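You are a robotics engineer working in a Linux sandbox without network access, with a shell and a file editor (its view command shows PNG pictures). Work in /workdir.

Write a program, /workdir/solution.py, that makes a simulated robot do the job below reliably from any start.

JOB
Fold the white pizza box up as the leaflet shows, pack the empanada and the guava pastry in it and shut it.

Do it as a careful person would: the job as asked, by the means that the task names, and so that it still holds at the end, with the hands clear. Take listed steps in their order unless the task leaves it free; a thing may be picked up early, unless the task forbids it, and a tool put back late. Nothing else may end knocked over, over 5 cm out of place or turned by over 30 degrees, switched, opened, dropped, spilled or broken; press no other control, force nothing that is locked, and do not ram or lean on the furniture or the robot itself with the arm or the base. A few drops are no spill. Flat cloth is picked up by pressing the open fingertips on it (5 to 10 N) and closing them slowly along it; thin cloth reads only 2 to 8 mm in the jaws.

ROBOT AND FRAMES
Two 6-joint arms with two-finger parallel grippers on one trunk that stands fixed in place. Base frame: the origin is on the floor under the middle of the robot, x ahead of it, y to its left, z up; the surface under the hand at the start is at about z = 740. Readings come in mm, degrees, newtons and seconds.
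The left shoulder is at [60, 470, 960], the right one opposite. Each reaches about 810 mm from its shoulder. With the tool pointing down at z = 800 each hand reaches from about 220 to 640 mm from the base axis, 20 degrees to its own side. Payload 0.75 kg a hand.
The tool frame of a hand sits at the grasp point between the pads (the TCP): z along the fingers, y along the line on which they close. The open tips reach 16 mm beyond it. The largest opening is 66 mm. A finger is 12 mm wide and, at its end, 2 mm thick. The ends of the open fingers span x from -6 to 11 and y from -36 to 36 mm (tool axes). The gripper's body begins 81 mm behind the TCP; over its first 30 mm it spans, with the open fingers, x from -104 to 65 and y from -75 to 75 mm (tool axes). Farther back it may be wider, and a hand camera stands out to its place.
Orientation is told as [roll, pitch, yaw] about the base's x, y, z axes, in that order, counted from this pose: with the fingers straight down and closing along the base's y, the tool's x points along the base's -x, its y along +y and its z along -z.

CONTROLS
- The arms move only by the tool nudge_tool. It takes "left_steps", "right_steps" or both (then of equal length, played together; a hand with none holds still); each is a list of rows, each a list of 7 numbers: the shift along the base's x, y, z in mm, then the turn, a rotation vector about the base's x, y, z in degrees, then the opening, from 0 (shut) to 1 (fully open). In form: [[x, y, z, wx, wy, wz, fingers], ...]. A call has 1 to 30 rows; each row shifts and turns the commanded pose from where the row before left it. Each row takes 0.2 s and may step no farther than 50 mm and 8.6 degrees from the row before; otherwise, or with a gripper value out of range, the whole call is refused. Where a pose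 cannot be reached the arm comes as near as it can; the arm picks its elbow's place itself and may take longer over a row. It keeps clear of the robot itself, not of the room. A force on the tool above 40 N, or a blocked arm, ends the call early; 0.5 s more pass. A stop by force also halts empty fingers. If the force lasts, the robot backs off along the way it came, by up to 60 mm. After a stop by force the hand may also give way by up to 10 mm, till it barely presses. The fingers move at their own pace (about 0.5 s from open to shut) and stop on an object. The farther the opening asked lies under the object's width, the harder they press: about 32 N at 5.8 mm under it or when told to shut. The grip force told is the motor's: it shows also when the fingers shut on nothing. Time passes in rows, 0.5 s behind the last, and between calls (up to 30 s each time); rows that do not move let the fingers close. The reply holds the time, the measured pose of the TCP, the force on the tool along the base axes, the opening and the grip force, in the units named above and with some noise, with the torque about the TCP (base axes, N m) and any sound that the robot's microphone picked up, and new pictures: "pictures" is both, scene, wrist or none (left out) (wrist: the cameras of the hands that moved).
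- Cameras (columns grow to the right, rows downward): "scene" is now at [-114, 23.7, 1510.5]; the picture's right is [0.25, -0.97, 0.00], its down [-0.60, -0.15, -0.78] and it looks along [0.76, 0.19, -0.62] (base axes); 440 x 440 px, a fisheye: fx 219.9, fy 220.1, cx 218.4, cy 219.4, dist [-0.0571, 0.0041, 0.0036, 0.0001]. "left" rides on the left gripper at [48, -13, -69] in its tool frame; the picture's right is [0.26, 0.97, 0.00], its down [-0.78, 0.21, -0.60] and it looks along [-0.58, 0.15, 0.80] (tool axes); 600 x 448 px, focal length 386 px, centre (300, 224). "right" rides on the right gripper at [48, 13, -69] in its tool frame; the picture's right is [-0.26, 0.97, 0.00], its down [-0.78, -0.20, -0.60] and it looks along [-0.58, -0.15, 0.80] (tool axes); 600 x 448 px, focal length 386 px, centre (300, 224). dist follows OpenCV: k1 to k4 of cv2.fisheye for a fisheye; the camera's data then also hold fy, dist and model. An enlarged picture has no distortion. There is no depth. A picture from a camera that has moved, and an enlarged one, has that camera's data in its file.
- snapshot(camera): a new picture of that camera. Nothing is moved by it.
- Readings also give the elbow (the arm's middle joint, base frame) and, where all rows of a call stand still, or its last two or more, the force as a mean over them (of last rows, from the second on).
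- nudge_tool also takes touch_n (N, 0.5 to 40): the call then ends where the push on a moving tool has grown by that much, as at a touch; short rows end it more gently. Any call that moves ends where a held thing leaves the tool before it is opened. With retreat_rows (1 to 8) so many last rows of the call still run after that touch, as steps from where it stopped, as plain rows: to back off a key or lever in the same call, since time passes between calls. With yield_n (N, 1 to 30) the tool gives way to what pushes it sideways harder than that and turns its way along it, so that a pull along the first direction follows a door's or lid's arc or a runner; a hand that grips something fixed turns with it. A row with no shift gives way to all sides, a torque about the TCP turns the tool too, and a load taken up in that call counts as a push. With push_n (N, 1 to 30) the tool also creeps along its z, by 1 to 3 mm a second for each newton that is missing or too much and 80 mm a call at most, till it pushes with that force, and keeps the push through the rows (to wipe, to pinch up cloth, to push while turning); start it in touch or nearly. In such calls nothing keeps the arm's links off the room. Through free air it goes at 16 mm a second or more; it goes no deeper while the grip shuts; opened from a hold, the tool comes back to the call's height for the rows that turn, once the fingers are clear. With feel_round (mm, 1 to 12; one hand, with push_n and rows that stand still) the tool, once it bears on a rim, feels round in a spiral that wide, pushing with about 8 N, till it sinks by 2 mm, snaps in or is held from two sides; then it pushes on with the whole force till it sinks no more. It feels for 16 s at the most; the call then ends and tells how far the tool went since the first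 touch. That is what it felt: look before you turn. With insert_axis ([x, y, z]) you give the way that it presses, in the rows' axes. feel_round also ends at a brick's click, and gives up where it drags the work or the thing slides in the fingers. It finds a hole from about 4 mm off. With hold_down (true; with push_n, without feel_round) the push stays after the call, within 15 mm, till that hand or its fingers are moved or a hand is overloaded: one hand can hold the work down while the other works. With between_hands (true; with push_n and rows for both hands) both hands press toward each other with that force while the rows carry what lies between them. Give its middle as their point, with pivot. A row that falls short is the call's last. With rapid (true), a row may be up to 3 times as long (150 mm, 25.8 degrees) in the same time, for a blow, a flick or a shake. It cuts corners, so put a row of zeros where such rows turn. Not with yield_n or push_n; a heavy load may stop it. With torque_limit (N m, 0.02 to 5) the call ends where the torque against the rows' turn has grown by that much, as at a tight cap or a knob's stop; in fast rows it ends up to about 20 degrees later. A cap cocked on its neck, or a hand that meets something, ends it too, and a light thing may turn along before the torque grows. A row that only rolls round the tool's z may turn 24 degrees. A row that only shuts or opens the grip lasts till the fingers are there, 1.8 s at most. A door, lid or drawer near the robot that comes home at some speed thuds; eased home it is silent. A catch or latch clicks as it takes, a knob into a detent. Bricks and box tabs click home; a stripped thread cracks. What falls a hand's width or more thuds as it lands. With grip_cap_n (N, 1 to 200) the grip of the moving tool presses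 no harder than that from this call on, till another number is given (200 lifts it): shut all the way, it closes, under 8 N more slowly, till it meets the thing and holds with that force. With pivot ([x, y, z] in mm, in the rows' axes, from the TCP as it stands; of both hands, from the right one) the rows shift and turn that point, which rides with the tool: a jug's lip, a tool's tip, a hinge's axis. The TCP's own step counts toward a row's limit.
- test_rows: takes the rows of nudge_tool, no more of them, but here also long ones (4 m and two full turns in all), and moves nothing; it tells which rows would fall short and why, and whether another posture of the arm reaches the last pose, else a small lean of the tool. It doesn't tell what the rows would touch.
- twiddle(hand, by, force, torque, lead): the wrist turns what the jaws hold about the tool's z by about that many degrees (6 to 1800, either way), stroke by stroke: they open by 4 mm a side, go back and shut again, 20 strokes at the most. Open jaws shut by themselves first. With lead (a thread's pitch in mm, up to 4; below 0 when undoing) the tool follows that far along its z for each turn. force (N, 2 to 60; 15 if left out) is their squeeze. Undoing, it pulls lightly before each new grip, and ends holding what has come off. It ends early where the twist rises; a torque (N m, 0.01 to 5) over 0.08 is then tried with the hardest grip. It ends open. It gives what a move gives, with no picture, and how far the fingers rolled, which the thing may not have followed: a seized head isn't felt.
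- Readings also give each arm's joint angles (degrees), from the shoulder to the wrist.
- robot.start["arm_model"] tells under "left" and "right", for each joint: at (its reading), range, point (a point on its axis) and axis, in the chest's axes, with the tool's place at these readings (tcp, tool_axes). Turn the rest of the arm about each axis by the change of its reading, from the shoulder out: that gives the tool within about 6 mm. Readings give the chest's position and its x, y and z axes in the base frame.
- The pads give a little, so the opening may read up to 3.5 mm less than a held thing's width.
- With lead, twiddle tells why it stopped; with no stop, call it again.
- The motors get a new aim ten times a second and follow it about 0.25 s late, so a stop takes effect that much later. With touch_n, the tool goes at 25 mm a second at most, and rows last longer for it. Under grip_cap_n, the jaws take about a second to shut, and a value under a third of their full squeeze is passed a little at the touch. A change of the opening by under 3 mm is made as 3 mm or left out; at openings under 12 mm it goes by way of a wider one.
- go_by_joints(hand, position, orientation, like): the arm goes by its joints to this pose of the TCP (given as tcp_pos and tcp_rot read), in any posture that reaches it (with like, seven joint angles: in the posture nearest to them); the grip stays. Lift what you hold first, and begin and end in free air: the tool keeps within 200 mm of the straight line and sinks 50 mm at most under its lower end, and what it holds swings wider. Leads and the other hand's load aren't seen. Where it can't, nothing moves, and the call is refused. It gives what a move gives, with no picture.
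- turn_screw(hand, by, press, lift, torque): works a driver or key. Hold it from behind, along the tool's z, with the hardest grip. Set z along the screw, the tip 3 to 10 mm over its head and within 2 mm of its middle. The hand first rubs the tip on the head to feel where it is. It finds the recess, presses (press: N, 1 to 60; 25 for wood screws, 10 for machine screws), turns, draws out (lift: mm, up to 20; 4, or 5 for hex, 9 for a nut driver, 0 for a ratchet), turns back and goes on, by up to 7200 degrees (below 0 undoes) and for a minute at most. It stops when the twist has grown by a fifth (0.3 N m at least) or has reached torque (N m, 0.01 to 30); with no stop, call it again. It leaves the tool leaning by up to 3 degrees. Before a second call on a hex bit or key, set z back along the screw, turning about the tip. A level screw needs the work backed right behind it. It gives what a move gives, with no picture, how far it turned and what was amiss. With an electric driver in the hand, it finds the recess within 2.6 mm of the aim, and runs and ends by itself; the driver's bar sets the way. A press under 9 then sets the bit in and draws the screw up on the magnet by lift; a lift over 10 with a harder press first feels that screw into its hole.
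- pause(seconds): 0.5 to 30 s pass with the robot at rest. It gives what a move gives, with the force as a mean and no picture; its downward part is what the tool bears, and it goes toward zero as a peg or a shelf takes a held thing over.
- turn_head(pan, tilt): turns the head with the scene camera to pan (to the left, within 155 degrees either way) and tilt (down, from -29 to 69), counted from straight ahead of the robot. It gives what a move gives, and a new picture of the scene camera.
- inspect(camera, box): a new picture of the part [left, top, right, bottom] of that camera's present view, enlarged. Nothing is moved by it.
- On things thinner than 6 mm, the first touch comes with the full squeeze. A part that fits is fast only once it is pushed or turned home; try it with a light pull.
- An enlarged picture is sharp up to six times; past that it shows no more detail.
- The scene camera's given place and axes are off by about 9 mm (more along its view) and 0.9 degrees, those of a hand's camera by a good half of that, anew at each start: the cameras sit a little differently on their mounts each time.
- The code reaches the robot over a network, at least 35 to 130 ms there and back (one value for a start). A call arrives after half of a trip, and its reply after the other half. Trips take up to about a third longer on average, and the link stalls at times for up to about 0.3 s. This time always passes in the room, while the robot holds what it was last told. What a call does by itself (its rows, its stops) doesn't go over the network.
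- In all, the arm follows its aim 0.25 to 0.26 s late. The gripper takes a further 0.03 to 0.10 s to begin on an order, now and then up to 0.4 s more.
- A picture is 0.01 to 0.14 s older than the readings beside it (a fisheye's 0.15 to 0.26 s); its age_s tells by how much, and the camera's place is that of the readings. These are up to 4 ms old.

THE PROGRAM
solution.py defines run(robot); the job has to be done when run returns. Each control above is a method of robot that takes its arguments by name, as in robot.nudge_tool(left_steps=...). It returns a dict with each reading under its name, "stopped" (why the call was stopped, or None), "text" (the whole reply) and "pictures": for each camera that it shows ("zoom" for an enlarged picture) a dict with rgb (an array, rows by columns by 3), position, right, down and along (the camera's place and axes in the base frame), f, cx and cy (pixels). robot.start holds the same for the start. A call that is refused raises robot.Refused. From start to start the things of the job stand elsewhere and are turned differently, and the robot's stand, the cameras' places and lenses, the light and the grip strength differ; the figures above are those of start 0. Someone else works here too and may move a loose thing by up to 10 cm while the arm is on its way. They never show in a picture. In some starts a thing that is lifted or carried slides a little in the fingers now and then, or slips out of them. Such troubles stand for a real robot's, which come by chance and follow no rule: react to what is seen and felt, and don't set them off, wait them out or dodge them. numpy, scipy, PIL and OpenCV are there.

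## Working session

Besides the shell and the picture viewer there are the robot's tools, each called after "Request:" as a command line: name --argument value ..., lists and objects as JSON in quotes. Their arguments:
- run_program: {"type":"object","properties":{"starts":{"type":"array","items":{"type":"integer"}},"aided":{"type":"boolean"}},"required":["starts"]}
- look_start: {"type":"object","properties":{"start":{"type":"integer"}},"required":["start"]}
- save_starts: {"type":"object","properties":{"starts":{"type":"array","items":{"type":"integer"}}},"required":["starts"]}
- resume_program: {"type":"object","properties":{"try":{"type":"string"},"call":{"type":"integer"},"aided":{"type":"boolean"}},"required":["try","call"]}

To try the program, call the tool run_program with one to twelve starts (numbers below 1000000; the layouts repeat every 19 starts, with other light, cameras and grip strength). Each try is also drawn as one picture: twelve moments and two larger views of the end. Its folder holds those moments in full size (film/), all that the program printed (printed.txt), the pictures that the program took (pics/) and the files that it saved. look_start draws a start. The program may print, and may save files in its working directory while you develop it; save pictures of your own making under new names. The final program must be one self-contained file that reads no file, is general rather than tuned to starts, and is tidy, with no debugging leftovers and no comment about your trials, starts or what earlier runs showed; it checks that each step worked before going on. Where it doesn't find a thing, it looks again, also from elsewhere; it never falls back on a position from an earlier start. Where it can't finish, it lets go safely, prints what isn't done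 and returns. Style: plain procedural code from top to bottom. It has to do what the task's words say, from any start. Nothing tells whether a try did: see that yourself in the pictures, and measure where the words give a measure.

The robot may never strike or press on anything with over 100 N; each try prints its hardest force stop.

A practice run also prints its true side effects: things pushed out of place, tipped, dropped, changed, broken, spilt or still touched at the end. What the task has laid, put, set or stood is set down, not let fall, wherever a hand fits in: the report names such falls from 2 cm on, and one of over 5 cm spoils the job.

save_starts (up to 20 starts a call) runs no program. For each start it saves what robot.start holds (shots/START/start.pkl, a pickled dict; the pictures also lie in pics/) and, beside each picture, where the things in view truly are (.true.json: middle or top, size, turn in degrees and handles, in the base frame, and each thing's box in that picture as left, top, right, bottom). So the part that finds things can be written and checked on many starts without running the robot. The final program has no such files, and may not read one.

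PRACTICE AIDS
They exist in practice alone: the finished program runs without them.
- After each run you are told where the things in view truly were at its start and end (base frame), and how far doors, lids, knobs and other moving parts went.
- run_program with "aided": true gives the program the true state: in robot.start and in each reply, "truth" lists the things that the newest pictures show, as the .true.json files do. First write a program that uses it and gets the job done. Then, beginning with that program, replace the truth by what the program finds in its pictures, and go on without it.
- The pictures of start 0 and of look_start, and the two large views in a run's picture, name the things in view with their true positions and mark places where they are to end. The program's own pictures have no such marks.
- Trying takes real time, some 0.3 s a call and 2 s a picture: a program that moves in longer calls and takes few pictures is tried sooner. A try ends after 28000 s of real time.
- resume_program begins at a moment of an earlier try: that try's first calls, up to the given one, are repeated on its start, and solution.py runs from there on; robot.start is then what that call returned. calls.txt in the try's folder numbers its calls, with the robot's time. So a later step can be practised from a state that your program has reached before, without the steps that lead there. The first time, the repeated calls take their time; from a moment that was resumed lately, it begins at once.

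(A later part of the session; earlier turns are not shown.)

```bash
cd /workdir/src; ls; wc -l *.py; cat a_base.py
```

```text
a_base.py
b_food.py
b_model.py
c_cam.py
d_track.py
dry.py
e_job.py
ed.py
mk.sh
t_1.py
t_2.py
t_3.py
t_4.py
t_5.py
t_food.py
t_lib.py
t_margin.py
t_show.py
t_track.py
z_dev.py
  185 a_base.py
   45 b_food.py
   34 b_model.py
  178 c_cam.py
  114 d_track.py
   94 dry.py
  450 e_job.py
    2 ed.py
    8 t_1.py
   14 t_2.py
   12 t_3.py
   20 t_4.py
    7 t_5.py
   23 t_food.py
    5 t_lib.py
   21 t_margin.py
   10 t_show.py
   47 t_track.py
  102 z_dev.py
 1371 total
"""Folds a pizza box from its flat blank, packs an empanada and a guava pastry in it and shuts it.

Lengths are in mm, angles in degrees, forces in N. Places on the box are (u, v, z): from the middle of its
floor, u runs away from the robot, v toward the lid and z up from the table.
"""
from collections import namedtuple
from types import SimpleNamespace
import cv2
import numpy as np
from scipy.ndimage import map_coordinates
from scipy.optimize import least_squares
from scipy.spatial.transform import Rotation
'# What the program has learnt so far: the arms, the cameras, the place of the box and its folds.'
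S=SimpleNamespace()
class Hitch(Exception):
    """A move was stopped, or something is not as the step needs it."""
'## Geometry and the arms'
TABLE=740.
CARD=2.9
SIDE={'left':-1.,'right':1.}
DOWN=np.diag([-1.,1,-1])
NONE=np.zeros(3)
JOINT_RANGE=np.array([[-174,-103,14,-174,-104,-174],[174,69.6,177,174,125.5,174]])
JOINT_STIFFNESS=np.array([170,210,450,75,190,17])*1e3
def turn(vector): return Rotation.from_rotvec(np.array(vector,float),degrees=True).as_matrix()
def turn_vector(matrix): return Rotation.from_matrix(matrix).as_rotvec(degrees=True)
def cos_sin(angle): return np.cos(np.radians(angle)),np.sin(np.radians(angle))
def rx(angle):
    c,s=cos_sin(angle); return np.array([[1,0,0],[0,c,-s],[0,s,c]])
def ry(angle):
    c,s=cos_sin(angle); return np.array([[c,0,s],[0,1,0],[-s,0,c]])
def rz(angle):
    c,s=cos_sin(angle); return np.array([[c,-s,0],[s,c,0],[0,0,1]])
def bearing(x,y): return np.degrees(np.arctan2(y,x))
def shoulder(hand): return np.array([60,-470*SIDE[hand],960])
def chain(hand,q):
    """The points and axes of the six joints at the angles q, and the tool's place and axes."""
    s=SIDE[hand]; root=shoulder(hand)
    waist=rz(s*q[0]); upper=waist@ry(q[1]); elbow=root+upper@[60,0,300]
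    fore=upper@ry(q[2]); wrist=elbow+300*fore[:,2]
    rolled=fore@rz(s*q[3]); tool=rolled@ry(q[4])@rz(s*q[5])
    axes=[s*waist[:,2],waist[:,1],waist[:,1],s*fore[:,2],rolled[:,1],s*tool[:,2]]
    return [root,root,elbow,wrist,wrist,wrist],axes,wrist+200*tool[:,2],tool
def forward(hand,q): return chain(hand,q)[2:]
def jacobian(hand,q):
    points,axes,p,_=chain(hand,q)
    return np.vstack([np.cross(axes,p-np.array(points)).T,np.transpose(axes)])
def inverse(hand,p,R):
    """The joint angles for a pose of the tool, elbow up."""
    s=SIDE[hand]; wrist=p-200*R[:,2]-shoulder(hand)
    span=min(np.linalg.norm(wrist),605.9); upper=np.hypot(60,300); crook=bearing(300,60)
    q1=bearing(*wrist[:2])
    q2=bearing(wrist[2],np.hypot(*wrist[:2]))-np.degrees(np.arccos((upper**2+span**2-300**2)/(2*upper*span)))-crook
    q3=180+crook-np.degrees(np.arccos((upper**2+300**2-span**2)/(600*upper)))
    M=(rz(q1)@ry(q2+q3)).T@R
    return np.array([s*q1,q2,q3,s*bearing(M[0,2],M[1,2]),np.degrees(np.arccos(np.clip(M[2,2],-1,1))),s*bearing(-M[2,0],M[2,1])])
def reach(hand,p,R):
    """How far the wrist is from the shoulder; the arm is stretched out at 606."""
    return np.linalg.norm(p-200*R[:,2]-shoulder(hand))
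def trail(hand,q,heading):
    """By how much each joint stays behind its command, from weight and from friction against its heading."""
    lever=jacobian(hand,q)[2]
    sag=lever*[0,.00165,.0012,.002,.002,0]-[0,.5,0,0,0,0]
    return sag+(abs(lever)*[0,.0011,0,0,0,0]+[.18,.63,.42,.25,.3,.22])*heading
'## Moving'
'# A pose of the TCP, the opening, the force to press with, and the point of the tool that goes straight there.'
Goal=namedtuple('Goal','p R grip push point')
def read_pose(reply,hand):
    angles=Rotation.from_euler('xyz',reply[hand+'_tcp_rot'],degrees=True)
    return np.array(reply[hand+'_tcp_pos'],float),angles.as_matrix()@DOWN
def call(name,**arguments):
    """Uses a control of the robot and notes its readings."""
    try: reply=getattr(S.robot,name)(**arguments)
    except S.robot.Refused as refusal: raise Hitch(f'{name} was refused: {refusal}')
    if 'left_tcp_pos' in reply:
        S.reply=reply
        for hand,arm in S.arm.items(): arm.q=inverse(hand,*read_pose(reply,hand))
    return reply
def wait(seconds): call('pause',seconds=seconds)
def true_pose(hand): return forward(hand,S.arm[hand].q+S.arm[hand].offset)
def free(p,R,grip=1.): return Goal(np.array(p,float),R,grip,NONE,NONE)
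def stay(hand):
    """Makes the pose that the arm has now its goal."""
    arm=S.arm[hand]; p,R=true_pose(hand)
    arm.goal=arm.goal._replace(p=p,R=R,push=NONE)
def begin(robot):
    S.robot,S.reply,S.arm=robot,robot.start,{}
    S.head=np.zeros(6); S.fold=dict.fromkeys(PANELS,0.); S.packed={}; S.found_x=0; S.calibrated=S.rolled=False
    for hand in SIDE:
        pose=read_pose(robot.start,hand)
        S.arm[hand]=SimpleNamespace(q=inverse(hand,*pose),offset=np.zeros(6),mount=np.zeros(6),heading=np.zeros(6),command=pose,goal=free(*pose))
def jump(hand,p,R):
    """Goes by the joints through free air; after it the commanded pose is known exactly."""
    arm=S.arm[hand]; q=inverse(hand,np.array(p,float),R)-arm.offset; command=forward(hand,q)
    angles=Rotation.from_matrix(command[1]@DOWN).as_euler('xyz',degrees=True)
    call('go_by_joints',hand=hand,position=command[0].tolist(),orientation=angles.tolist(),like=np.insert(q,2,0).tolist())
    arm.command,arm.goal=command,free(p,R,arm.goal.grip)
def in_steps(ways,step,swing,least):
    """Cuts the hands' ways into equally many goals, at most `step` mm and `swing` degrees apart."""
    fine={hand:[S.arm[hand].goal] for hand in ways}
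    for i in range(max(map(len,ways.values()))):
        legs={hand:(fine[hand][-1],way[min(i,len(way)-1)]) for hand,way in ways.items()}
        lengths=[max(np.linalg.norm(b.p-a.p+(b.R-a.R)@b.point)/step,np.linalg.norm(turn_vector(b.R@a.R.T))/swing) for a,b in legs.values()]
        count=max(least,int(np.ceil(max(lengths)-1e-6)))
        for hand,(a,b) in legs.items():
            for f in np.arange(1,count+1)/count:
                R=turn(f*turn_vector(b.R@a.R.T))@a.R
                p=(a.p+a.R@b.point)*(1-f)+(b.p+b.R@b.point)*f-R@b.point
                fine[hand].append(b._replace(p=p,R=R,push=a.push*(1-f)+b.push*f))
    return {hand:goals[1:] for hand,goals in fine.items()}
def rows_for(hand,goals):
    """The rows that take a soft arm through the goals: they lead it by its offsets, its trail and its load."""
    arm=S.arm[hand]; rows=[]
    def strained(goal): return inverse(hand,goal.p+.2*goal.push,goal.R)
    before=strained(arm.goal) if arm.goal.push.any() else arm.q+arm.offset
    for goal in goals:
        q=inverse(hand,goal.p,goal.R); pressing=goal.push.any()
        load=np.degrees(jacobian(hand,q).T@np.r_[goal.push,np.cross(goal.R@goal.point,goal.push)]/JOINT_STIFFNESS)
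        if pressing and np.linalg.norm(goal.p-arm.goal.p)<.01: arm.heading=np.clip(load/.3,-1,1)
        else: arm.heading=np.clip(arm.heading*(1 if pressing else .6)+(strained(goal)-before)/.12,-1,1)
        before,arm.goal=strained(goal),goal
        p,R=forward(hand,np.clip(q+load-arm.offset+trail(hand,before,arm.heading),*JOINT_RANGE))
        shift,twist=p-arm.command[0],turn_vector(R@arm.command[1].T)
        share=1/max(1,np.linalg.norm(shift)/49.5,np.linalg.norm(twist)/8.5)
        rows.append([*(shift*share).tolist(),*(twist*share).tolist(),float(goal.grip)])
        arm.command=(arm.command[0]+shift*share,turn(twist*share)@arm.command[1])
    return rows
def go(left=None,right=None,step=25,swing=6,least=1,rest=0,loose=False,**options):
    """Moves one hand or both to a goal, or through a list of goals, and then rests for some rows.

    With `loose` the jaws only push the card about, so that it is no hitch when they lose it.
    """
    ways={hand:way if isinstance(way,list) else [way] for hand,way in(('left',left),('right',right)) if way}
    rows={hand:rows_for(hand,goals) for hand,goals in in_steps(ways,step,swing,least).items()}
    for steps in rows.values(): steps+=[[0,0,0,0,0,0,steps[-1][6]]]*rest
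    for i in range(0,max(map(len,rows.values())),30):
        reply=call('nudge_tool',**{hand+'_steps':steps[i:i+30] for hand,steps in rows.items()},**options)
        if reply['stopped'] or 'now the measured' in reply['text'] or 'out of reach' in reply['text']:
            ends={hand:arm.goal for hand,arm in S.arm.items()}
            for hand,arm in S.arm.items():
                stay(hand)
                if 'now the measured' in reply['text']: arm.command=forward(hand,arm.q+trail(hand,arm.q,0))
            if loose and 'left the tool' in str(reply['stopped']): return go(step=8,least=2,rest=rest,loose=True,**ends,**options)
            raise Hitch(reply['stopped'] or 'a pose was out of reach')
    return reply
def lag(hand):
    """By how much the tool is short of its goal."""
    goal=S.arm[hand].goal; p,R=true_pose(hand)
    return goal.p-p+(goal.R-R)@goal.point
def creep(hand,goals):
    """Takes a hand through goals one by one, making up for what it stays behind each."""
    lead=NONE; most=np.array([4,5,10])
    for goal in goals:
        go(step=7,loose=True,**{hand:goal._replace(p=goal.p+lead)})
        lead=np.clip(.3*lead+.7*lag(hand),-most,most)
def hurry(**ways):
    """A move through free air."""
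    return go(step=40,swing=7.8,**ways)
'## Goals on the box'
def set_box(place):
    """Notes where the box is: x, y and yaw."""
    S.box=np.array(place,float); S.axes=rz(S.box[2])
def placed(place,points): return np.asarray(points,float)@rz(place[2]).T+[place[0],place[1],TABLE]
def on_box(*point): return placed(S.box,point)
def upright(lean,toward,roll):
    """Tool axes: turned by `roll` about the vertical, then the fingers leant toward a bearing."""
    return turn(rz(toward)@[0,-lean,0])@rz(roll)@DOWN
def aim(lean,toward,roll=0): return S.axes@upright(lean,toward,roll)
def tilted(u,v): return aim(np.hypot(u,v),bearing(u,v))
def at(point,R,grip=0,finger=0,push=NONE,depth=0):
    """The goal that has a fingertip (-1 or 1; 0 is between them), or what lies `depth` behind it, at a point."""
    tip=np.array([3.4,finger*33*grip,16.-depth])
    return Goal(on_box(*point)-R@tip,R,grip,S.axes@push,tip)
def tip(hand):
    """Where on the box the fingertip of the last goal has got to."""
    p,R=true_pose(hand); return S.axes.T@(p+R@S.arm[hand].goal.point-on_box(0,0,0))
def raised(hand,height):
    """The hand's goal, lifted until both fingertips are at least so high over the table."""
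    goal=S.arm[hand].goal; low=min((goal.p+goal.R@[3.4,k*33*goal.grip,16])[2] for k in(-1,1))
    return goal._replace(p=goal.p+[0,0,max(0,TABLE+height-low)],push=NONE)
def aside(hand,height=75):
    """The way up to a height and out of the head camera's view."""
    up=raised(hand,height); wrist=np.array([340,440,TABLE+max(390,height+216)] if hand=='left' else [330,-370,1110])
    R=up.R if hand=='left' else DOWN
    return [up,up._replace(p=wrist+200*R[:,2],R=R)]
```

```bash
cd /workdir/src; cat e_job.py
```

```text
'## Holding and sliding the box'
def press(hand,u,v,force,R,over=70):
    """The way down to pressing on the card with the shut fingertips."""
    return [raised(hand,over)]+[at((u,v,z),R) for z in(over,22,7)]+[at((u,v,CARD),R,push=(0,0,-force*f)) for f in(.4,.8,1)]
def look_again():
    """Looks where a hand has nudged the box; it is a hitch if the box has gone much farther."""
    before=S.box; look()
    if np.linalg.norm((S.box-before)*[1,1,1.5])>18: raise Hitch('the box has been moved')
def pin(hand,u,v,force,R):
    """Holds the box down with a hand, unless it does so there already, and looks where that has left the box."""
    goal=S.arm[hand].goal
    if not goal.push.any() or np.linalg.norm(tip(hand)[:2]-[u,v])>9 or np.linalg.norm(turn_vector(R@goal.R.T))>9:
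        hurry(**{hand:press(hand,u,v,force,R)}); look_again()
    elif abs(goal.push[2]+force)>1: go(least=2,**{hand:goal._replace(push=np.array([0,0,-force]))})
def braced(hand,force):
    """The holding hand's goal, leaning against a sideways force."""
    goal=S.arm[hand].goal; return goal._replace(push=goal.push*[0,0,1]+S.axes@force)
def holding_card(hand): return S.reply[hand+'_grip_width']>.9
def step_back(*hands,height=75):
    """Takes hands up and out of the view."""
    hurry(**{hand:aside(hand,height) for hand in hands})
    for hand in hands:
        if np.linalg.norm(lag(hand))>10: jump(hand,*S.arm[hand].goal[:2])
def foothold(hand,way):
    """Where and how a hand can best press on the card to drag it along a way; None if it can't."""
    flat,rolled=S.fold['front']<15,S.rolled; yaw=way[-1][2]
    if hand=='left':
        R=upright(15,90,0) if flat or rolled else tilted(3,-26)
        rows=range(10,260,15) if flat else [42] if not rolled else range(175,260,15) if lid_height()<9 else []
    else:
        R=upright(25,90+yaw,yaw-90*rolled); rows=(-160,-145,-130) if flat else (-14,-29) if rolled and not S.packed else []
    def cost(point):
        tips=[placed(place,[*point,0]) for place in way]
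        spans=np.array([reach(hand,p-16*R[:,2],R) for p in tips]); x=np.array(tips)[:,0]
        return 10*np.maximum(0,[spans-570,(320 if flat else 270)-spans,275-x,x-450]).max()+np.hypot(point[0],point[1]-rows[-1 if hand=='right' and flat else 0]-120*(hand=='left' and flat))
    points=[(u,v) for u in(range(-60,61,15) if flat else(-15,0,15)) for v in rows]
    best=min(points,key=cost,default=None)
    if best and reach(hand,on_box(*best,0)-16*R[:,2],R)<598: return best,R
def stages(target): return np.linspace(S.box,target,2+int(abs(target[2]-S.box[2])/12))
def drag(target,*hands):
    """Hands that press on the card draw it to a place; they lean into its friction and make up for their lag."""
    way=stages(target); feet={hand:tip(hand) for hand in hands}; goals={hand:[] for hand in hands}
    for before,place in zip(way,way[1:]):
        set_box(place)
        for hand,foot in feet.items():
            goal=S.arm[hand].goal; shift=placed(place,foot)-placed(before,foot)
            push=goal.push-.45*goal.push[2]*shift/max(np.linalg.norm(shift),4)
            goals[hand]+=[goal._replace(p=placed(p,foot)-goal.R@goal.point,push=push) for p in(before,place)]
    go(step=12,**goals)
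    ends={hand:way[-1] for hand,way in goals.items()}
    leads={hand:S.axes@(feet[hand]-tip(hand))-13*end.push/end.push[2] for hand,end in ends.items()}
    go(least=2,**{hand:end._replace(p=end.p+leads[hand]*[1,1,0]) for hand,end in ends.items()})
    go(**{hand:end._replace(push=end.push*[0,0,1]) for hand,end in ends.items()})
def clear_place(x):
    """A place for the blank, this far from the robot, that is in easy reach and clear of the baking sheet."""
    food=survey_food()
    if len(food)<2: return np.array([x,175,0])
    a,b=(place[:2] for place in food.values())
    sheet=around([*(a+b)/2,bearing(*(a-b))],(-110,110),(-75,75))[[0,1,3,2],:2].astype(np.float32)
    def cost(place):
        overlap=max(cv2.pointPolygonTest(sheet,point[:2].tolist(),True) for point in placed(place,RIM[RIM[:,1]<-120]))
        return 5*max(0,overlap+10)+place[1]-2*place[2]
    return np.array(min(([x,y,yaw] for y in range(145,201,5) for yaw in(0,-5,-10)),key=cost))
def slide(target,slack=1):
    """Drags the box to a place under the fingertips; it takes both hands to turn it."""
    S.place=target
    for attempt in range(6):
        feet={hand:foot for hand in SIDE if (foot:=foothold(hand,stages(target)))}
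        way=np.array(target if len(feet)==2 else [*target[:2],S.box[2]]); miss=way-S.box
        if not feet or max(np.hypot(*miss[:2])/8,abs(miss[2])/3)<slack+attempt/6: return
        idle=[hand for hand in SIDE if hand not in feet and S.arm[hand].goal.push.any()]
        if idle: step_back(*idle)
        hurry(**{hand:press(hand,*point,7,R) for hand,(point,R) in feet.items()})
        drag(way,*feet)
        step_back(*feet); look()
    raise Hitch('the box does not slide to its place')
def get_ready():
    """Finds the blank, draws it to where both hands reach it, and calibrates on it."""
    S.head=np.zeros(6)
    for arm in S.arm.values(): arm.offset=arm.mount=np.zeros(6)
    for hand,s in SIDE.items(): jump(hand,[300,-430*s,1000],upright(0,0,30*s))
    find_blank(); S.found_x=max(S.found_x,S.box[0]); slide(clear_place(350),3)
    S.calibrated=calibrate()
    return S.calibrated
'## Side walls and ears'
def blade(heading,roll,along):
    """For the edge that faces a heading: a function that places the outer finger of the open hand, and that heading."""
    outward=rz(heading)[:,0]
    def place(r,z,out=0,up=0,lean=12,grip=1):
        R=aim(lean,heading+180,roll)
        return at(rz(heading)@[r,along,z],R,grip,np.sign(R[:,1]@S.axes@outward),outward*out+[0,0,up])
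    return place,outward
def curve(place,crease):
    """A function that places the finger on an arc round a crease, pushing toward it and along the arc."""
    def arc(angle,r,inward=0,onward=0,**how):
        c,s=cos_sin(angle); return place(crease+r*c,.5+r*s,-inward*c-onward*s,onward*c,**how)
    return arc
def touch_down(hand,way):
    """Lands a fingertip on the table; gives the force by which it presses harder than lightly."""
    go(step=10,**{hand:way})
    return np.clip(S.reply[hand+'_wrist_force'][2]-7,-2,12)
def scoop(hand,holder,place,outward,edge,length,force,lean,top=29):
    """Bends a flat panel up by pushing on its cut edge, and then gets the fingertip under it."""
    force+=2*S.attempt; give=.4*force
    hurry(**{hand:[raised(hand,75),place(edge+9,75,lean=6),place(edge+9,20,lean=6)]})
    ease=touch_down(hand,[place(edge+9,4,lean=6),place(edge+9,.5,0,-3,lean=6)])
    go(least=3,**{hand:[place(edge,.5,-5,ease/2-2,lean=6),place(edge-give,.5,-force,ease/2-2,lean=4)],holder:braced(holder,outward*give)})
    arc=curve(place,edge-give-length)
    go(step=length/19,**{hand:[arc(a,length-2*min(1,a/12),force,min(1,a/14)*170/length,lean=2) for a in np.array([.1,.28,.48,.76,1])*top]})
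    r,z=tip(hand)@outward,min(tip(hand)[2],.7*length)
    edge=np.clip(r-np.sqrt(length**2-z**2)+length,edge-7,edge)
    ease=touch_down(hand,[place(r+12,z*.8,lean=6),place(edge+8,7,lean=lean),place(edge+7,.5,0,-3,lean=lean)])
    go(least=3,**{hand:place(edge-4,.5,-8,ease-2,lean=lean)})
    return curve(place,min(edge,tip(hand)@outward+1)-length)
def fold_wall(side):
    """Raises a side wall and presses it far over for a while, so that it springs back to about upright."""
    name='wall',side
    slide(clear_place(333 if side==FAR else np.clip(S.found_x,405,426)))
    pin('right',5,-48,20,tilted(5-5*side,42))
    place,outward=blade(90-90*side,-90,8 if side==FAR else -12)
    if S.fold[name]<20:
        arc=scoop('left','right',place,outward,129,47.5,14,20)
        go(left=[arc(a,r,8,2,lean=20) for a,r in((10,45),(20,43.5),(32,42.5),(45,42))],step=4.5)
    else:
        arc=curve(place,81.5); angle=np.clip(S.fold[name]-30,2,50)
        hurry(left=[place(135,75,lean=20),arc(angle,58,lean=20),arc(angle,42,lean=20)])
    over=[arc(a,36,0,push,lean=20,grip=.5) for a,push in((100,3),(120,4),(135,6),(145,7))]
    go(left=[arc(60,38,2,lean=20),arc(80,36,lean=20)]+over,right=braced('right',NONE),step=9,rest=2)
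    wait(8)
    go(left=[arc(130,36,lean=20,grip=.5),arc(100,38,lean=20,grip=.5),arc(60,42,grip=.5),place(112,70,grip=.5)])
    step_back('left','right'); look({name:84})
    return S.fold[name]>76
def ear_arc(side,end,R,grip=0):
    """A function that places the fingers beside an ear (`end`: -1 front, 1 back) that is folded in by an angle."""
    def arc(angle,z=45,r=35):
        c,s=cos_sin(angle); return at((side*(83.5-r*s),end*(83.5+r*c),z),R,grip,depth=25)
    return arc
def fold_front_ear(side):
    """The left fingers back the wall while the right ones sweep its front ear in."""
    name='front ear',side
    if side==FAR: slide(clear_place(340))
    pin('left',65 if side==FAR else -68,40,12,tilted(3,-16))
    arc=ear_arc(side,-1,tilted(15 if side==FAR else 0,22))
    hurry(right=[raised('right',70),arc(-55,95,46),arc(-55,45,46)])
    go(right=[arc(a) for a in(-25,0,20,50,75,95,112)],step=14,rest=2)
    wait(5)
    go(right=[arc(90),arc(65),arc(40),arc(40,95)])
    step_back('left','right'); look({name:78})
    return S.fold[name]>60
def fold_back_ear(side):
    """The left hand takes a back ear from above and turns it in."""
    name='back ear',side
    pin('right',0,-128,15,tilted(0,25))
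    def grip(angle,opening,z=47): return ear_arc(side,1,aim(0,0,side*(angle-90)),opening)(angle,z,30)
    start=S.fold[name]
    hurry(left=[grip(start,.7,100),grip(start,.7)])
    go(left=grip(start,0),rest=2)
    go(left=[grip(a,0) for a in np.linspace(start,108,6)[1:]],swing=8,rest=4)
    go(left=[grip(85,0),grip(62,0)],swing=8)
    go(left=grip(62,.6),rest=1)
    step_back('left'); look({name:58})
    return S.fold[name]>40
'## The front wall, which rolls over the ears'
WORK_PLACE=[331,80,2]
ROLLED={name:90 for group in FOLD_GROUPS[:5] for name in group}
def ray(angle):
    c,s=cos_sin(angle); return np.array([-c,s])
def on_front(wall,along,out=1.5):
    """(v, z) of a point on the outside of the front wall when that is raised by an angle."""
    return [-86.3,CARD/2]+along*ray(wall)+out*ray(wall-90)
def on_inner(wall,curl,along,out=1.5):
    """The same for the inner wall, which is curled over by a further angle."""
    return on_front(wall,48.2,0)+6.5*ray(wall+curl/2)+along*ray(wall+curl)+out*ray(wall+curl-90)
def prong(point,lean,push=(0,0),gap=66,finger=-1,u=0):
    """The right hand's goal with its outer (-1) or inner (1) fingertip at a point (v, z)."""
    return at((u,*point),aim(lean,90),gap/66,finger,(0,*push))
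def hold_behind():
    """The left hand holds the floor down while the right one works on the front wall."""
    pin('left',0,42,16,tilted(3,-26))
def lane():
    """Where along the inner wall's edge a finger can lie low without touching the food before it."""
    pieces=[in_box(name,place) for name,place in survey_food().items()]
    spans=[points[points[:,1]>-300,0] for points in pieces if points[:,1].max()>-268]
    return max(range(-50,51,5),key=lambda u:min([28]+[max(span.min()-u,u-span.max()) for span in spans])-abs(u)/50)
def crease_ridge():
    """Takes the inner wall so deep that the pads keep its own crease straight, and twists it up round the ridge's."""
    step_back('right'); hold_behind()
    def grip(wall,total,opening=0,back=2.5,push=0):
        return at((0,*on_front(wall,48.2,0)+back*ray(total)),aim(90-total,90),opening,push=(0,0,-push))
    wall=S.fold['front']; total=min(90,wall+2*S.fold['ridge'])
    if total<45:
        u=lane(); scoop('right','left',*blade(-90,0,u),186+3*(abs(u)>23),99.7,8,45,25)
        go(right=[prong(on_front(*x),45,u=u*share) for *x,share in((8,88,1),(18,75,1),(26,62,.5),(30,51,0))],left=braced('left',NONE),step=8)
        wall,total=30,45
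        go(right=[prong(on_front(wall,51),45,gap=gap) for gap in(44,22,8)],least=2)
    else:
        hurry(right=grip(wall,total,.6,70)); go(right=grip(wall,total,.6),step=12)
    go(right=grip(wall,total),rest=3)
    if not holding_card('right'): raise Hitch('the inner wall is not in the jaws')
    most=max(angle for angle in range(80,113) if angle==80 or reach('right',*grip(2,angle)[:2])<588)
    go(right=[grip(wall*(1-f)+2*f,total*(1-f)+most*f,push=5*f) for f in np.linspace(.2,1,5)],rest=2)
    wait(5)
    go(right=[grip(18,75),grip(36,82)])
    go(right=grip(36,82,.5),rest=1)
    go(right=[prong((-150,28),20),prong((-150,10),45),prong(on_front(8,43,2.5),45)],step=15,swing=8)
    go(right=[prong(on_front(wall,43,2.5),45,-4*ray(wall-90)) for wall in(20,32,45,60,75,85)],step=10,rest=4)
    go(right=[prong(on_front(60,43),45),prong((-135,28),45),prong((-180,73),45)],step=20)
    step_back('right'); look({'front':41,'ridge':29})
    return S.fold['front']>25 and 2*S.fold['ridge']>35
def is_rolled():
    """A front wall that stays upright is held by its tabs, and it holds the side walls and their ears square."""
    if S.fold['front']>80:
        S.rolled=True; S.fold|=ROLLED; look()
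    return S.rolled
def roll_front():
    """Rolls the inner wall down over the ears and clamps it to the front wall until its tabs click into the floor."""
    if is_rolled(): return True
    slide(WORK_PLACE); hold_behind()
    def poke(wall,curl,force,out=1.5): return prong(on_inner(wall,curl,25,out),30,-force*ray(wall+curl-90),50,1)
    def clasp(wall,curl,push,force):
        point=on_inner(wall,curl,np.interp(curl,[110,150],[25,32])); across=point-on_front(wall,np.interp(curl,[85,150],[39,18]))
        return prong(point,max(2,bearing(*across)),(push,-force),np.hypot(*across),1)
    def clamp(v,z,lean,opening,force=0): return at((0,v,z),aim(lean,90),opening,push=(0,0,-force))
    wall=S.fold['front']; curl=np.clip(2*S.fold['ridge'],40,100)
    hurry(right=[prong((-150,z),30,gap=50,finger=1) for z in(130,95)]+[poke(wall,curl,0,14)])
    way=[poke(wall,curl,0),poke(58,max(curl,60),2),poke(71,max(curl,64),2)]
    way+=[clasp(w,max(c,curl),*forces) for w,c,*forces in((84,74,5,3),(89,82,6,4),(89,92,6,6),(89,104,5,8),(89,116,4,9),(89,128,3,9),(89,140,2,8),(89,153,2,6),(89,167,2,5))]
    creep('right',way)
    def seat():
        go(right=[clamp(-80,16,0,.42),clamp(-80,12,-6,.42)],least=2,rest=2,loose=True)
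        if 'click' in go(right=clamp(-83,12,-6,0),rest=4,grip_cap_n=200,loose=True)['text']: return True
        return S.reply['right_grip_width']<12 and any('click' in go(right=clamp(-85,12,-4,0,force),least=2,rest=6,grip_cap_n=squeeze,loose=True)['text'] for squeeze,force in((14,4),(11,6),(9,8),(7,8)))
    clicked=any(seat() for attempt in range(4))
    go(right=clamp(-83,16,0,.5),rest=2,grip_cap_n=200,loose=True)
    step_back('right'); look(S.fold|(ROLLED if clicked else {'front':41,'ridge':29}))
    return is_rolled()
'## Back wall, lid, wings and flap'
def hold_floor():
    """The right hand holds the box's floor down while the left one works on the lid."""
    if S.arm['left'].goal.push.any(): step_back('left')
    slide(WORK_PLACE,1 if lid_height()<9 else 2)
    pin('right',0,-14,16,aim(24,90,-90))
def crease_back_ear(side):
    """Presses a back ear well over, so that it stays square to its wall and the back wall can close on it."""
    name='back ear',side
    hold_floor()
    arc=ear_arc(side,1,tilted(3 if side==FAR else -5,-22)); start=min(25,S.fold[name]-32)
    hurry(left=[raised('left',70),arc(start,95,42),arc(start,45,42)])
    go(left=[arc(a) for a in(50,75,95,110,122)],step=14,rest=2)
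    wait(7)
    go(left=[arc(95),arc(65),arc(45),arc(45,95)])
    step_back('left'); look({name:92})
    return S.fold[name]>84
def lid_frame(wall,bend):
    """A point on the lid's crease and the lid's axes, when the back wall and the lid are folded by these angles."""
    return np.array([0,86.3,CARD/2])+rx(wall)@[0,47.7,0],rx(wall+bend)
def gripping(frame,crease,out,angle,inset,slant,opening,back,flip):
    """A grip on a panel that is folded by an angle round a crease of the lid; `out` points to its edge when flat."""
    origin,A=frame; out=np.array(out,float); line=np.cross(out,[0,0,1]); panel=A@turn(line*angle); c,s=cos_sin(slant)
    z=-(out*c+abs(line)*s); y=np.array([0,0,-flip])
    return at(origin+A@crease+panel@(out*inset-z*back),S.axes@panel@np.c_[np.cross(y,z),y,z],opening)
def flap_grip(wall,bend,angle=0,opening=0,back=0): return gripping(lid_frame(wall,bend),[0,162,0],[0,1,0],angle,14,0,opening,back,1)
def raise_back():
    """Loosens the lid from the table, takes it by its flap and raises the back wall with it."""
    hold_floor()
    place,outward=blade(90,0,0)
    if lid_height()<28:
        hurry(left=[raised('left',70),place(343,70,lean=6),place(343,20,lean=6)])
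        ease=touch_down('left',[place(343,4,lean=6),place(343,.5,0,-4,lean=6)])
        S.arm['left'].heading*=0
        go(left=place(329,-1,-6-S.attempt,ease,lean=6),least=3)
        arc=curve(place,tip('left')@outward-200.5)
        go(left=[arc(a,r,force+S.attempt,lean=lean) for a,r,force,lean in((1,200,6,6),(4,200,6,6),(10,199.5,6,8),(18,199,6,12),(27,198,5,16),(36,197,4,20),(44,197,3,26))],step=14,rest=5)
        go(left=[arc(30,200,lean=28),arc(16,204,lean=35),place(350,25,lean=45)],step=20)
        look({'lid':12})
        if lid_height()<9: raise Hitch('the lid stays flat')
        go(left=[place(345,4,lean=50),place(312,4,lean=52),place(308,30,lean=56),flap_grip(4,30,0,1)],step=14,swing=8)
        wall,bend=4,34
    else:
        wall,bend=S.fold['back'],S.fold['lid']
        hurry(left=[flap_grip(wall,bend,0,1,70),flap_grip(wall,bend,0,1)])
    go(left=flap_grip(wall,bend),rest=2)
    go(left=[flap_grip(*x) for x in((12,50),(22,70),(26,88))],swing=8,rest=10)
    go(left=[flap_grip(*x) for x in((50,62),(75,40),(90,29))],swing=8)
    wait(5)
    go(left=[flap_grip(72,33),flap_grip(50,37)])
    go(left=flap_grip(50,37,0,1),rest=2)
    go(left=flap_grip(50,37,0,1,60))
    step_back('left',height=290); look({'back':42,'lid':36})
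    return S.fold['back']>25 and S.fold['back']+S.fold['lid']>62
def fold_wing(side):
    """Takes a wing of the lid by its end and twists it far over, so that it springs back to square."""
    name='wing',side
    hold_floor()
    frame=lid_frame(S.fold['back'],S.fold['lid']); start=S.fold[name]
    def grip(angle,opening,back=0): return gripping(frame,[77.5*side,128,0],[side,0,0],angle,24,62 if side==FAR else 64,opening,back,side)
    opening=1 if start<45 else .5
    hurry(left=[raised('left',290),grip(start,opening,65)])
    go(left=grip(start,opening))
    go(left=grip(start,0),rest=2)
    go(left=[grip(a,0) for a in np.linspace(start,160+2*S.attempt,8)[1:]],swing=8,rest=2)
    wait(7)
    go(left=[grip(a,0) for a in(138,116,94)],swing=8)
    go(left=grip(94,.25),rest=1)
    go(left=grip(94,.25,65))
    step_back('left',height=290); look({name:88})
    return S.fold[name]>83
def fold_flap():
    """Takes the flap and bends it over while the lid is laid back, which leaves the box open for packing."""
    hold_floor()
    wall,bend,start=S.fold['back'],S.fold['lid'],S.fold['flap']
    def grip(share,angle,opening,back=0): return flap_grip(wall*share,8+(bend-8)*share,angle,opening,back)
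    hurry(left=[raised('left',290),grip(1,start,1,60)])
    go(left=grip(1,start,1))
    go(left=grip(1,start,0),rest=2)
    go(left=[grip(share,max(start,125*(1-share)),0) for share in(.8,.6,.4,.2,0)],swing=8,rest=2)
    wait(5)
    wall,bend=40,24
    go(left=[grip(share,angle,0) for share,angle in((.15,100),(.3,80),(.42,72))],swing=8)
    go(left=grip(.42,72,.3),rest=1)
    go(left=grip(.42,72,.3,70))
    step_back('left',height=200); step_back('right'); look({'back':10,'lid':21,'flap':69})
    return S.fold['flap']>50
'## Packing'
def survey_food(wanted=tuple(FOOD)):
    """Looks with the head camera for the food: on the right of the table, and then all over it."""
    food={}
    for x,y in(((250,660),(-430,-20)),((220,560),(-120,300)),((200,720),(-520,520))):
        for name,(place,_) in find_food(true_camera(head_picture(around(NONE,x,y)))).items(): food.setdefault(name,place)
        if all(name in food for name in wanted): break
    return food
def in_box(name,place):
    """The points of a piece that lies at a place, on the box's axes."""
    return (placed(place,FOOD[name])-on_box(0,0,0))@S.axes
def is_packed(name,place): return (abs(in_box(name,place)[:,:2]-[0,2])<69).all()
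def food_grip(name,place):
    """The tool's axes for taking a piece across its width, and the way that its length points, to the left."""
    heading=(place[2]+30)%180-30; straight=np.sign(np.cos(np.radians(place[2]-heading)))
    usual=3*straight if name=='empanada' else 0
    def axes(cant): return rz(heading)@rx(-cant)@upright(17,0,0)
    cant=min(usual+np.array([0,4,-4,8,-8,12,-12]),key=lambda c:abs(c-usual)+max(0,reach('right',placed(place,[0,0,25]),axes(c))-585))
    return axes(cant),heading
def pack(name):
    """Takes a piece gently by its sides, carries it low to the box and sets it down on its side of the floor."""
    food=survey_food((name,))
    if name not in food: raise Hitch(f'the {name} is not to be seen')
    place=food[name]
    if S.attempt>1 and is_packed(name,place):
        S.packed[name]=place; return True
    for attempt in range(3):
        R,heading=food_grip(name,place)
        above=free(placed(place,[0,0,15])-R@[-50,0,135],R)
        reply=hurry(right=above,rest=1,pictures='wrist')
        seen=find_food(true_camera(hand_picture('right',reply)))
        if name not in seen: raise Hitch(f'the {name} is not where it was')
        moved=np.linalg.norm(seen[name][0][:2]-place[:2]); place=seen[name][0]; note(name,food[name],seen[name])
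        if moved<20: break
    R,heading=food_grip(name,place); low=33*abs(R[2,1])+1.5
    def over(place,R,z,opening,force=0): return Goal(placed(place,[0,0,z+low])-R@[3.4,0,16],R,opening,np.array([0,0,-force]),np.array([3.4,0,16]))
    go(right=over(place,R,45,1))
    go(right=[over(place,R,12,1),over(place,R,4,1,1)],step=8,rest=1)
    go(right=over(place,R,4,0,1),rest=9,grip_cap_n=5)
    if not 40<S.reply['right_grip_width']<62: raise Hitch(f'the {name} is not in the jaws')
    go(right=[over(place,R,14,0),over(place,R,40,0)],step=8); look()
    spin=S.box[2]+90-heading; turned=rz(spin)@R
    if name=='empanada': u=33*np.sign(np.cos(np.radians(place[2]-heading)))
    else:
        other=in_box('empanada',S.packed['empanada'])[:,0]; side=-np.sign(other.mean())
        u=side*np.clip((side*other).max()+38,24,34)
    def at_box(v,z,opening=0,force=0): return over(on_box(u,v,0).tolist()[:2]+[0],turned,z,opening,force)
    go(right=[at_box(-170,40),at_box(-150,62),at_box(2,62)],step=25)
    go(right=[at_box(2,12),at_box(2,CARD,0,1)],step=8,rest=1)
    opening=min(.94,(S.reply['right_grip_width']+10)/66)
    go(right=at_box(2,CARD+1,opening),rest=2,grip_cap_n=200)
    go(right=at_box(2,60,opening),step=12)
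    step_back('right'); look()
    seen=find_food(true_camera(head_picture(around(S.box,(-100,130),(-110,110)))),CARD); note(seen)
    if name not in seen: return False
    S.packed[name]=seen[name][0]
    return is_packed(name,seen[name][0])
'## Shutting'
def shut_lid():
    """The left hand pushes the back wall up and the lid down; the right one holds the box, then tucks the flap in."""
    def horn(v,z,force=0,brace=0,gap=16): return at((0,v,z),aim(42,90),gap/66,1,(0,brace,-force))
    def outside(wall,bend,along,clear=0):
        origin,A=lid_frame(wall,bend); return origin+A@[0,along,-2.5-clear],A[:,2]
    def shove(wall,bend,along,lean,clear=0,force=0):
        point,normal=outside(wall,bend,along,clear); return at(point,aim(lean,-90),push=normal*force)
    def heave(wall,gap=0,height=42): return at([0,86.3,CARD/2]+rx(wall)@[0,height,-2],aim(63,-90),gap/66,1,rx(wall)@[0,0,wall/18])
    def clasp(bend,force=4,behind=4,wall=90):
        low=[0,86.3,CARD/2]+rx(wall)@[0,30,-2]
        along=min(np.arange(30,70,.25),key=lambda r:abs(np.linalg.norm(outside(wall,bend,r)[0]-low)-66))
        point,normal=outside(wall,bend,along); across=point-low
        return at(point,aim(bearing(-across[1],across[2]),-90),1,-1,normal*force-[0,behind,0])
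    def tuck(bend,flap,along=20,clear=0):
        origin,A=lid_frame(90,bend); return at(origin+A@([0,162,0]+rx(flap)@[0,along,-2.5-clear]),aim(45,90))
    wall,bend=S.fold['back'],S.fold['lid']
    behind=[at((0,330,190),aim(55,-90)),shove(wall,bend,200,60,45),shove(wall,bend,140,60,35)]
    hurry(right=[raised('right',80),horn(-105,80),horn(-97,58)],left=[raised('left',190)]+behind)
    go(right=[horn(-75,58),horn(-75,46,10)],step=8,rest=2); look_again()
    pushes=[shove(w,max(b,bend),along,62,force=1) for w,b,along in((22,26,128),(32,35,80),(36,36,40),(42,35,8)) if w>wall+8]
    go(left=pushes+[heave(max(wall,52)),heave(70),heave(88),heave(88,33),heave(88,66,37)],right=horn(-75,46,10,3),step=12)
    go(left=[clasp(max(38,bend),wall=88)]+[clasp(b) for b in(44,52,58) if b>bend],right=horn(-75,46,10,6),step=7)
    go(left=clasp(59,0,0),right=horn(-75,46,5),least=2)
    go(right=horn(-75,48,gap=30),least=3)
    go(right=[horn(-77,60,gap=30),horn(-110,72,gap=30),at((0,-150,90),aim(45,90))],step=14)
    look({'back':88,'lid':50})
    bend=S.fold['lid']+S.fold['back']-90; flap=S.fold['flap']
    go(right=tuck(bend,flap,clear=22),step=20)
    go(right=[tuck(bend,flap+5),tuck(bend+4,88),tuck(64,97),tuck(73,100),tuck(78,100,17),tuck(82,98,13)],left=[clasp(bend,2,1),clasp(bend+4,3,4),clasp(64,4,6),clasp(73,5,6),clasp(78,6,6),clasp(83,6,5)],step=8,rest=1)
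    look({'back':90,'lid':83,'flap':95})
    go(right=[tuck(82,98,12,15),at((0,-125,100),aim(45,90))],left=clasp(84,6,1),step=14)
    go(left=clasp(90,12,1),step=5,rest=3)
    wait(5)
    go(left=raised('left',45),step=4)
    step_back('left','right',height=130); wait(3); look({'lid':91,'flap':88})
    return S.fold['back']>80 and S.fold['lid']+S.fold['back']>172
'## The job'
STEPS=[('get the blank ready',get_ready),('fold the far side wall',fold_wall,FAR),('fold the near side wall',fold_wall,NEAR),
 ('fold the near front ear',fold_front_ear,NEAR),('fold the far front ear',fold_front_ear,FAR),('fold the near back ear',fold_back_ear,NEAR),('fold the far back ear',fold_back_ear,FAR),
 ('raise the front wall',crease_ridge),('roll the front wall in',roll_front),('crease the far back ear',crease_back_ear,FAR),('crease the near back ear',crease_back_ear,NEAR),
 ('raise the back wall',raise_back),('fold the near wing',fold_wing,NEAR),('fold the far wing',fold_wing,FAR),('fold the flap',fold_flap),
 ('pack the empanada',pack,'empanada'),('pack the guava pastry',pack,'pastry'),('shut the lid',shut_lid)]
def let_go():
    """Opens what grips, draws both hands back along their fingers and takes them out of the way."""
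    for hand,arm in S.arm.items():
        for attempt in range(3):
            try:
                stay(hand); opening=min(1,(S.reply[hand+'_grip_width']+12)/66)
                go(grip_cap_n=200,rest=2,**{hand:arm.goal._replace(grip=opening)})
                go(step=15,**{hand:arm.goal._replace(p=arm.goal.p-50*arm.goal.R[:,2]+[0,0,10])})
                step_back(hand,height=250 if hand=='left' else 120)
                jump(hand,*arm.goal[:2])
                break
            except Hitch as hitch: print('while letting go:',hitch)
def work(step,*arguments):
    """Tries a step until it has worked, three times at the most."""
    for S.attempt in range(3):
        try:
            if S.attempt and step is not get_ready: look(S.fold); slide(S.place,3)
            if step(*arguments): return True
        except Hitch as hitch:
            print('hitch:',hitch); let_go()
    return False
def run(robot):
    begin(robot)
    for done,(_,*step) in enumerate(STEPS):
        if not work(*step):
            let_go(); print('Not done:',', '.join(what for what,*_ in STEPS[done:])); return
    print('The box is folded, packed and shut.')
```

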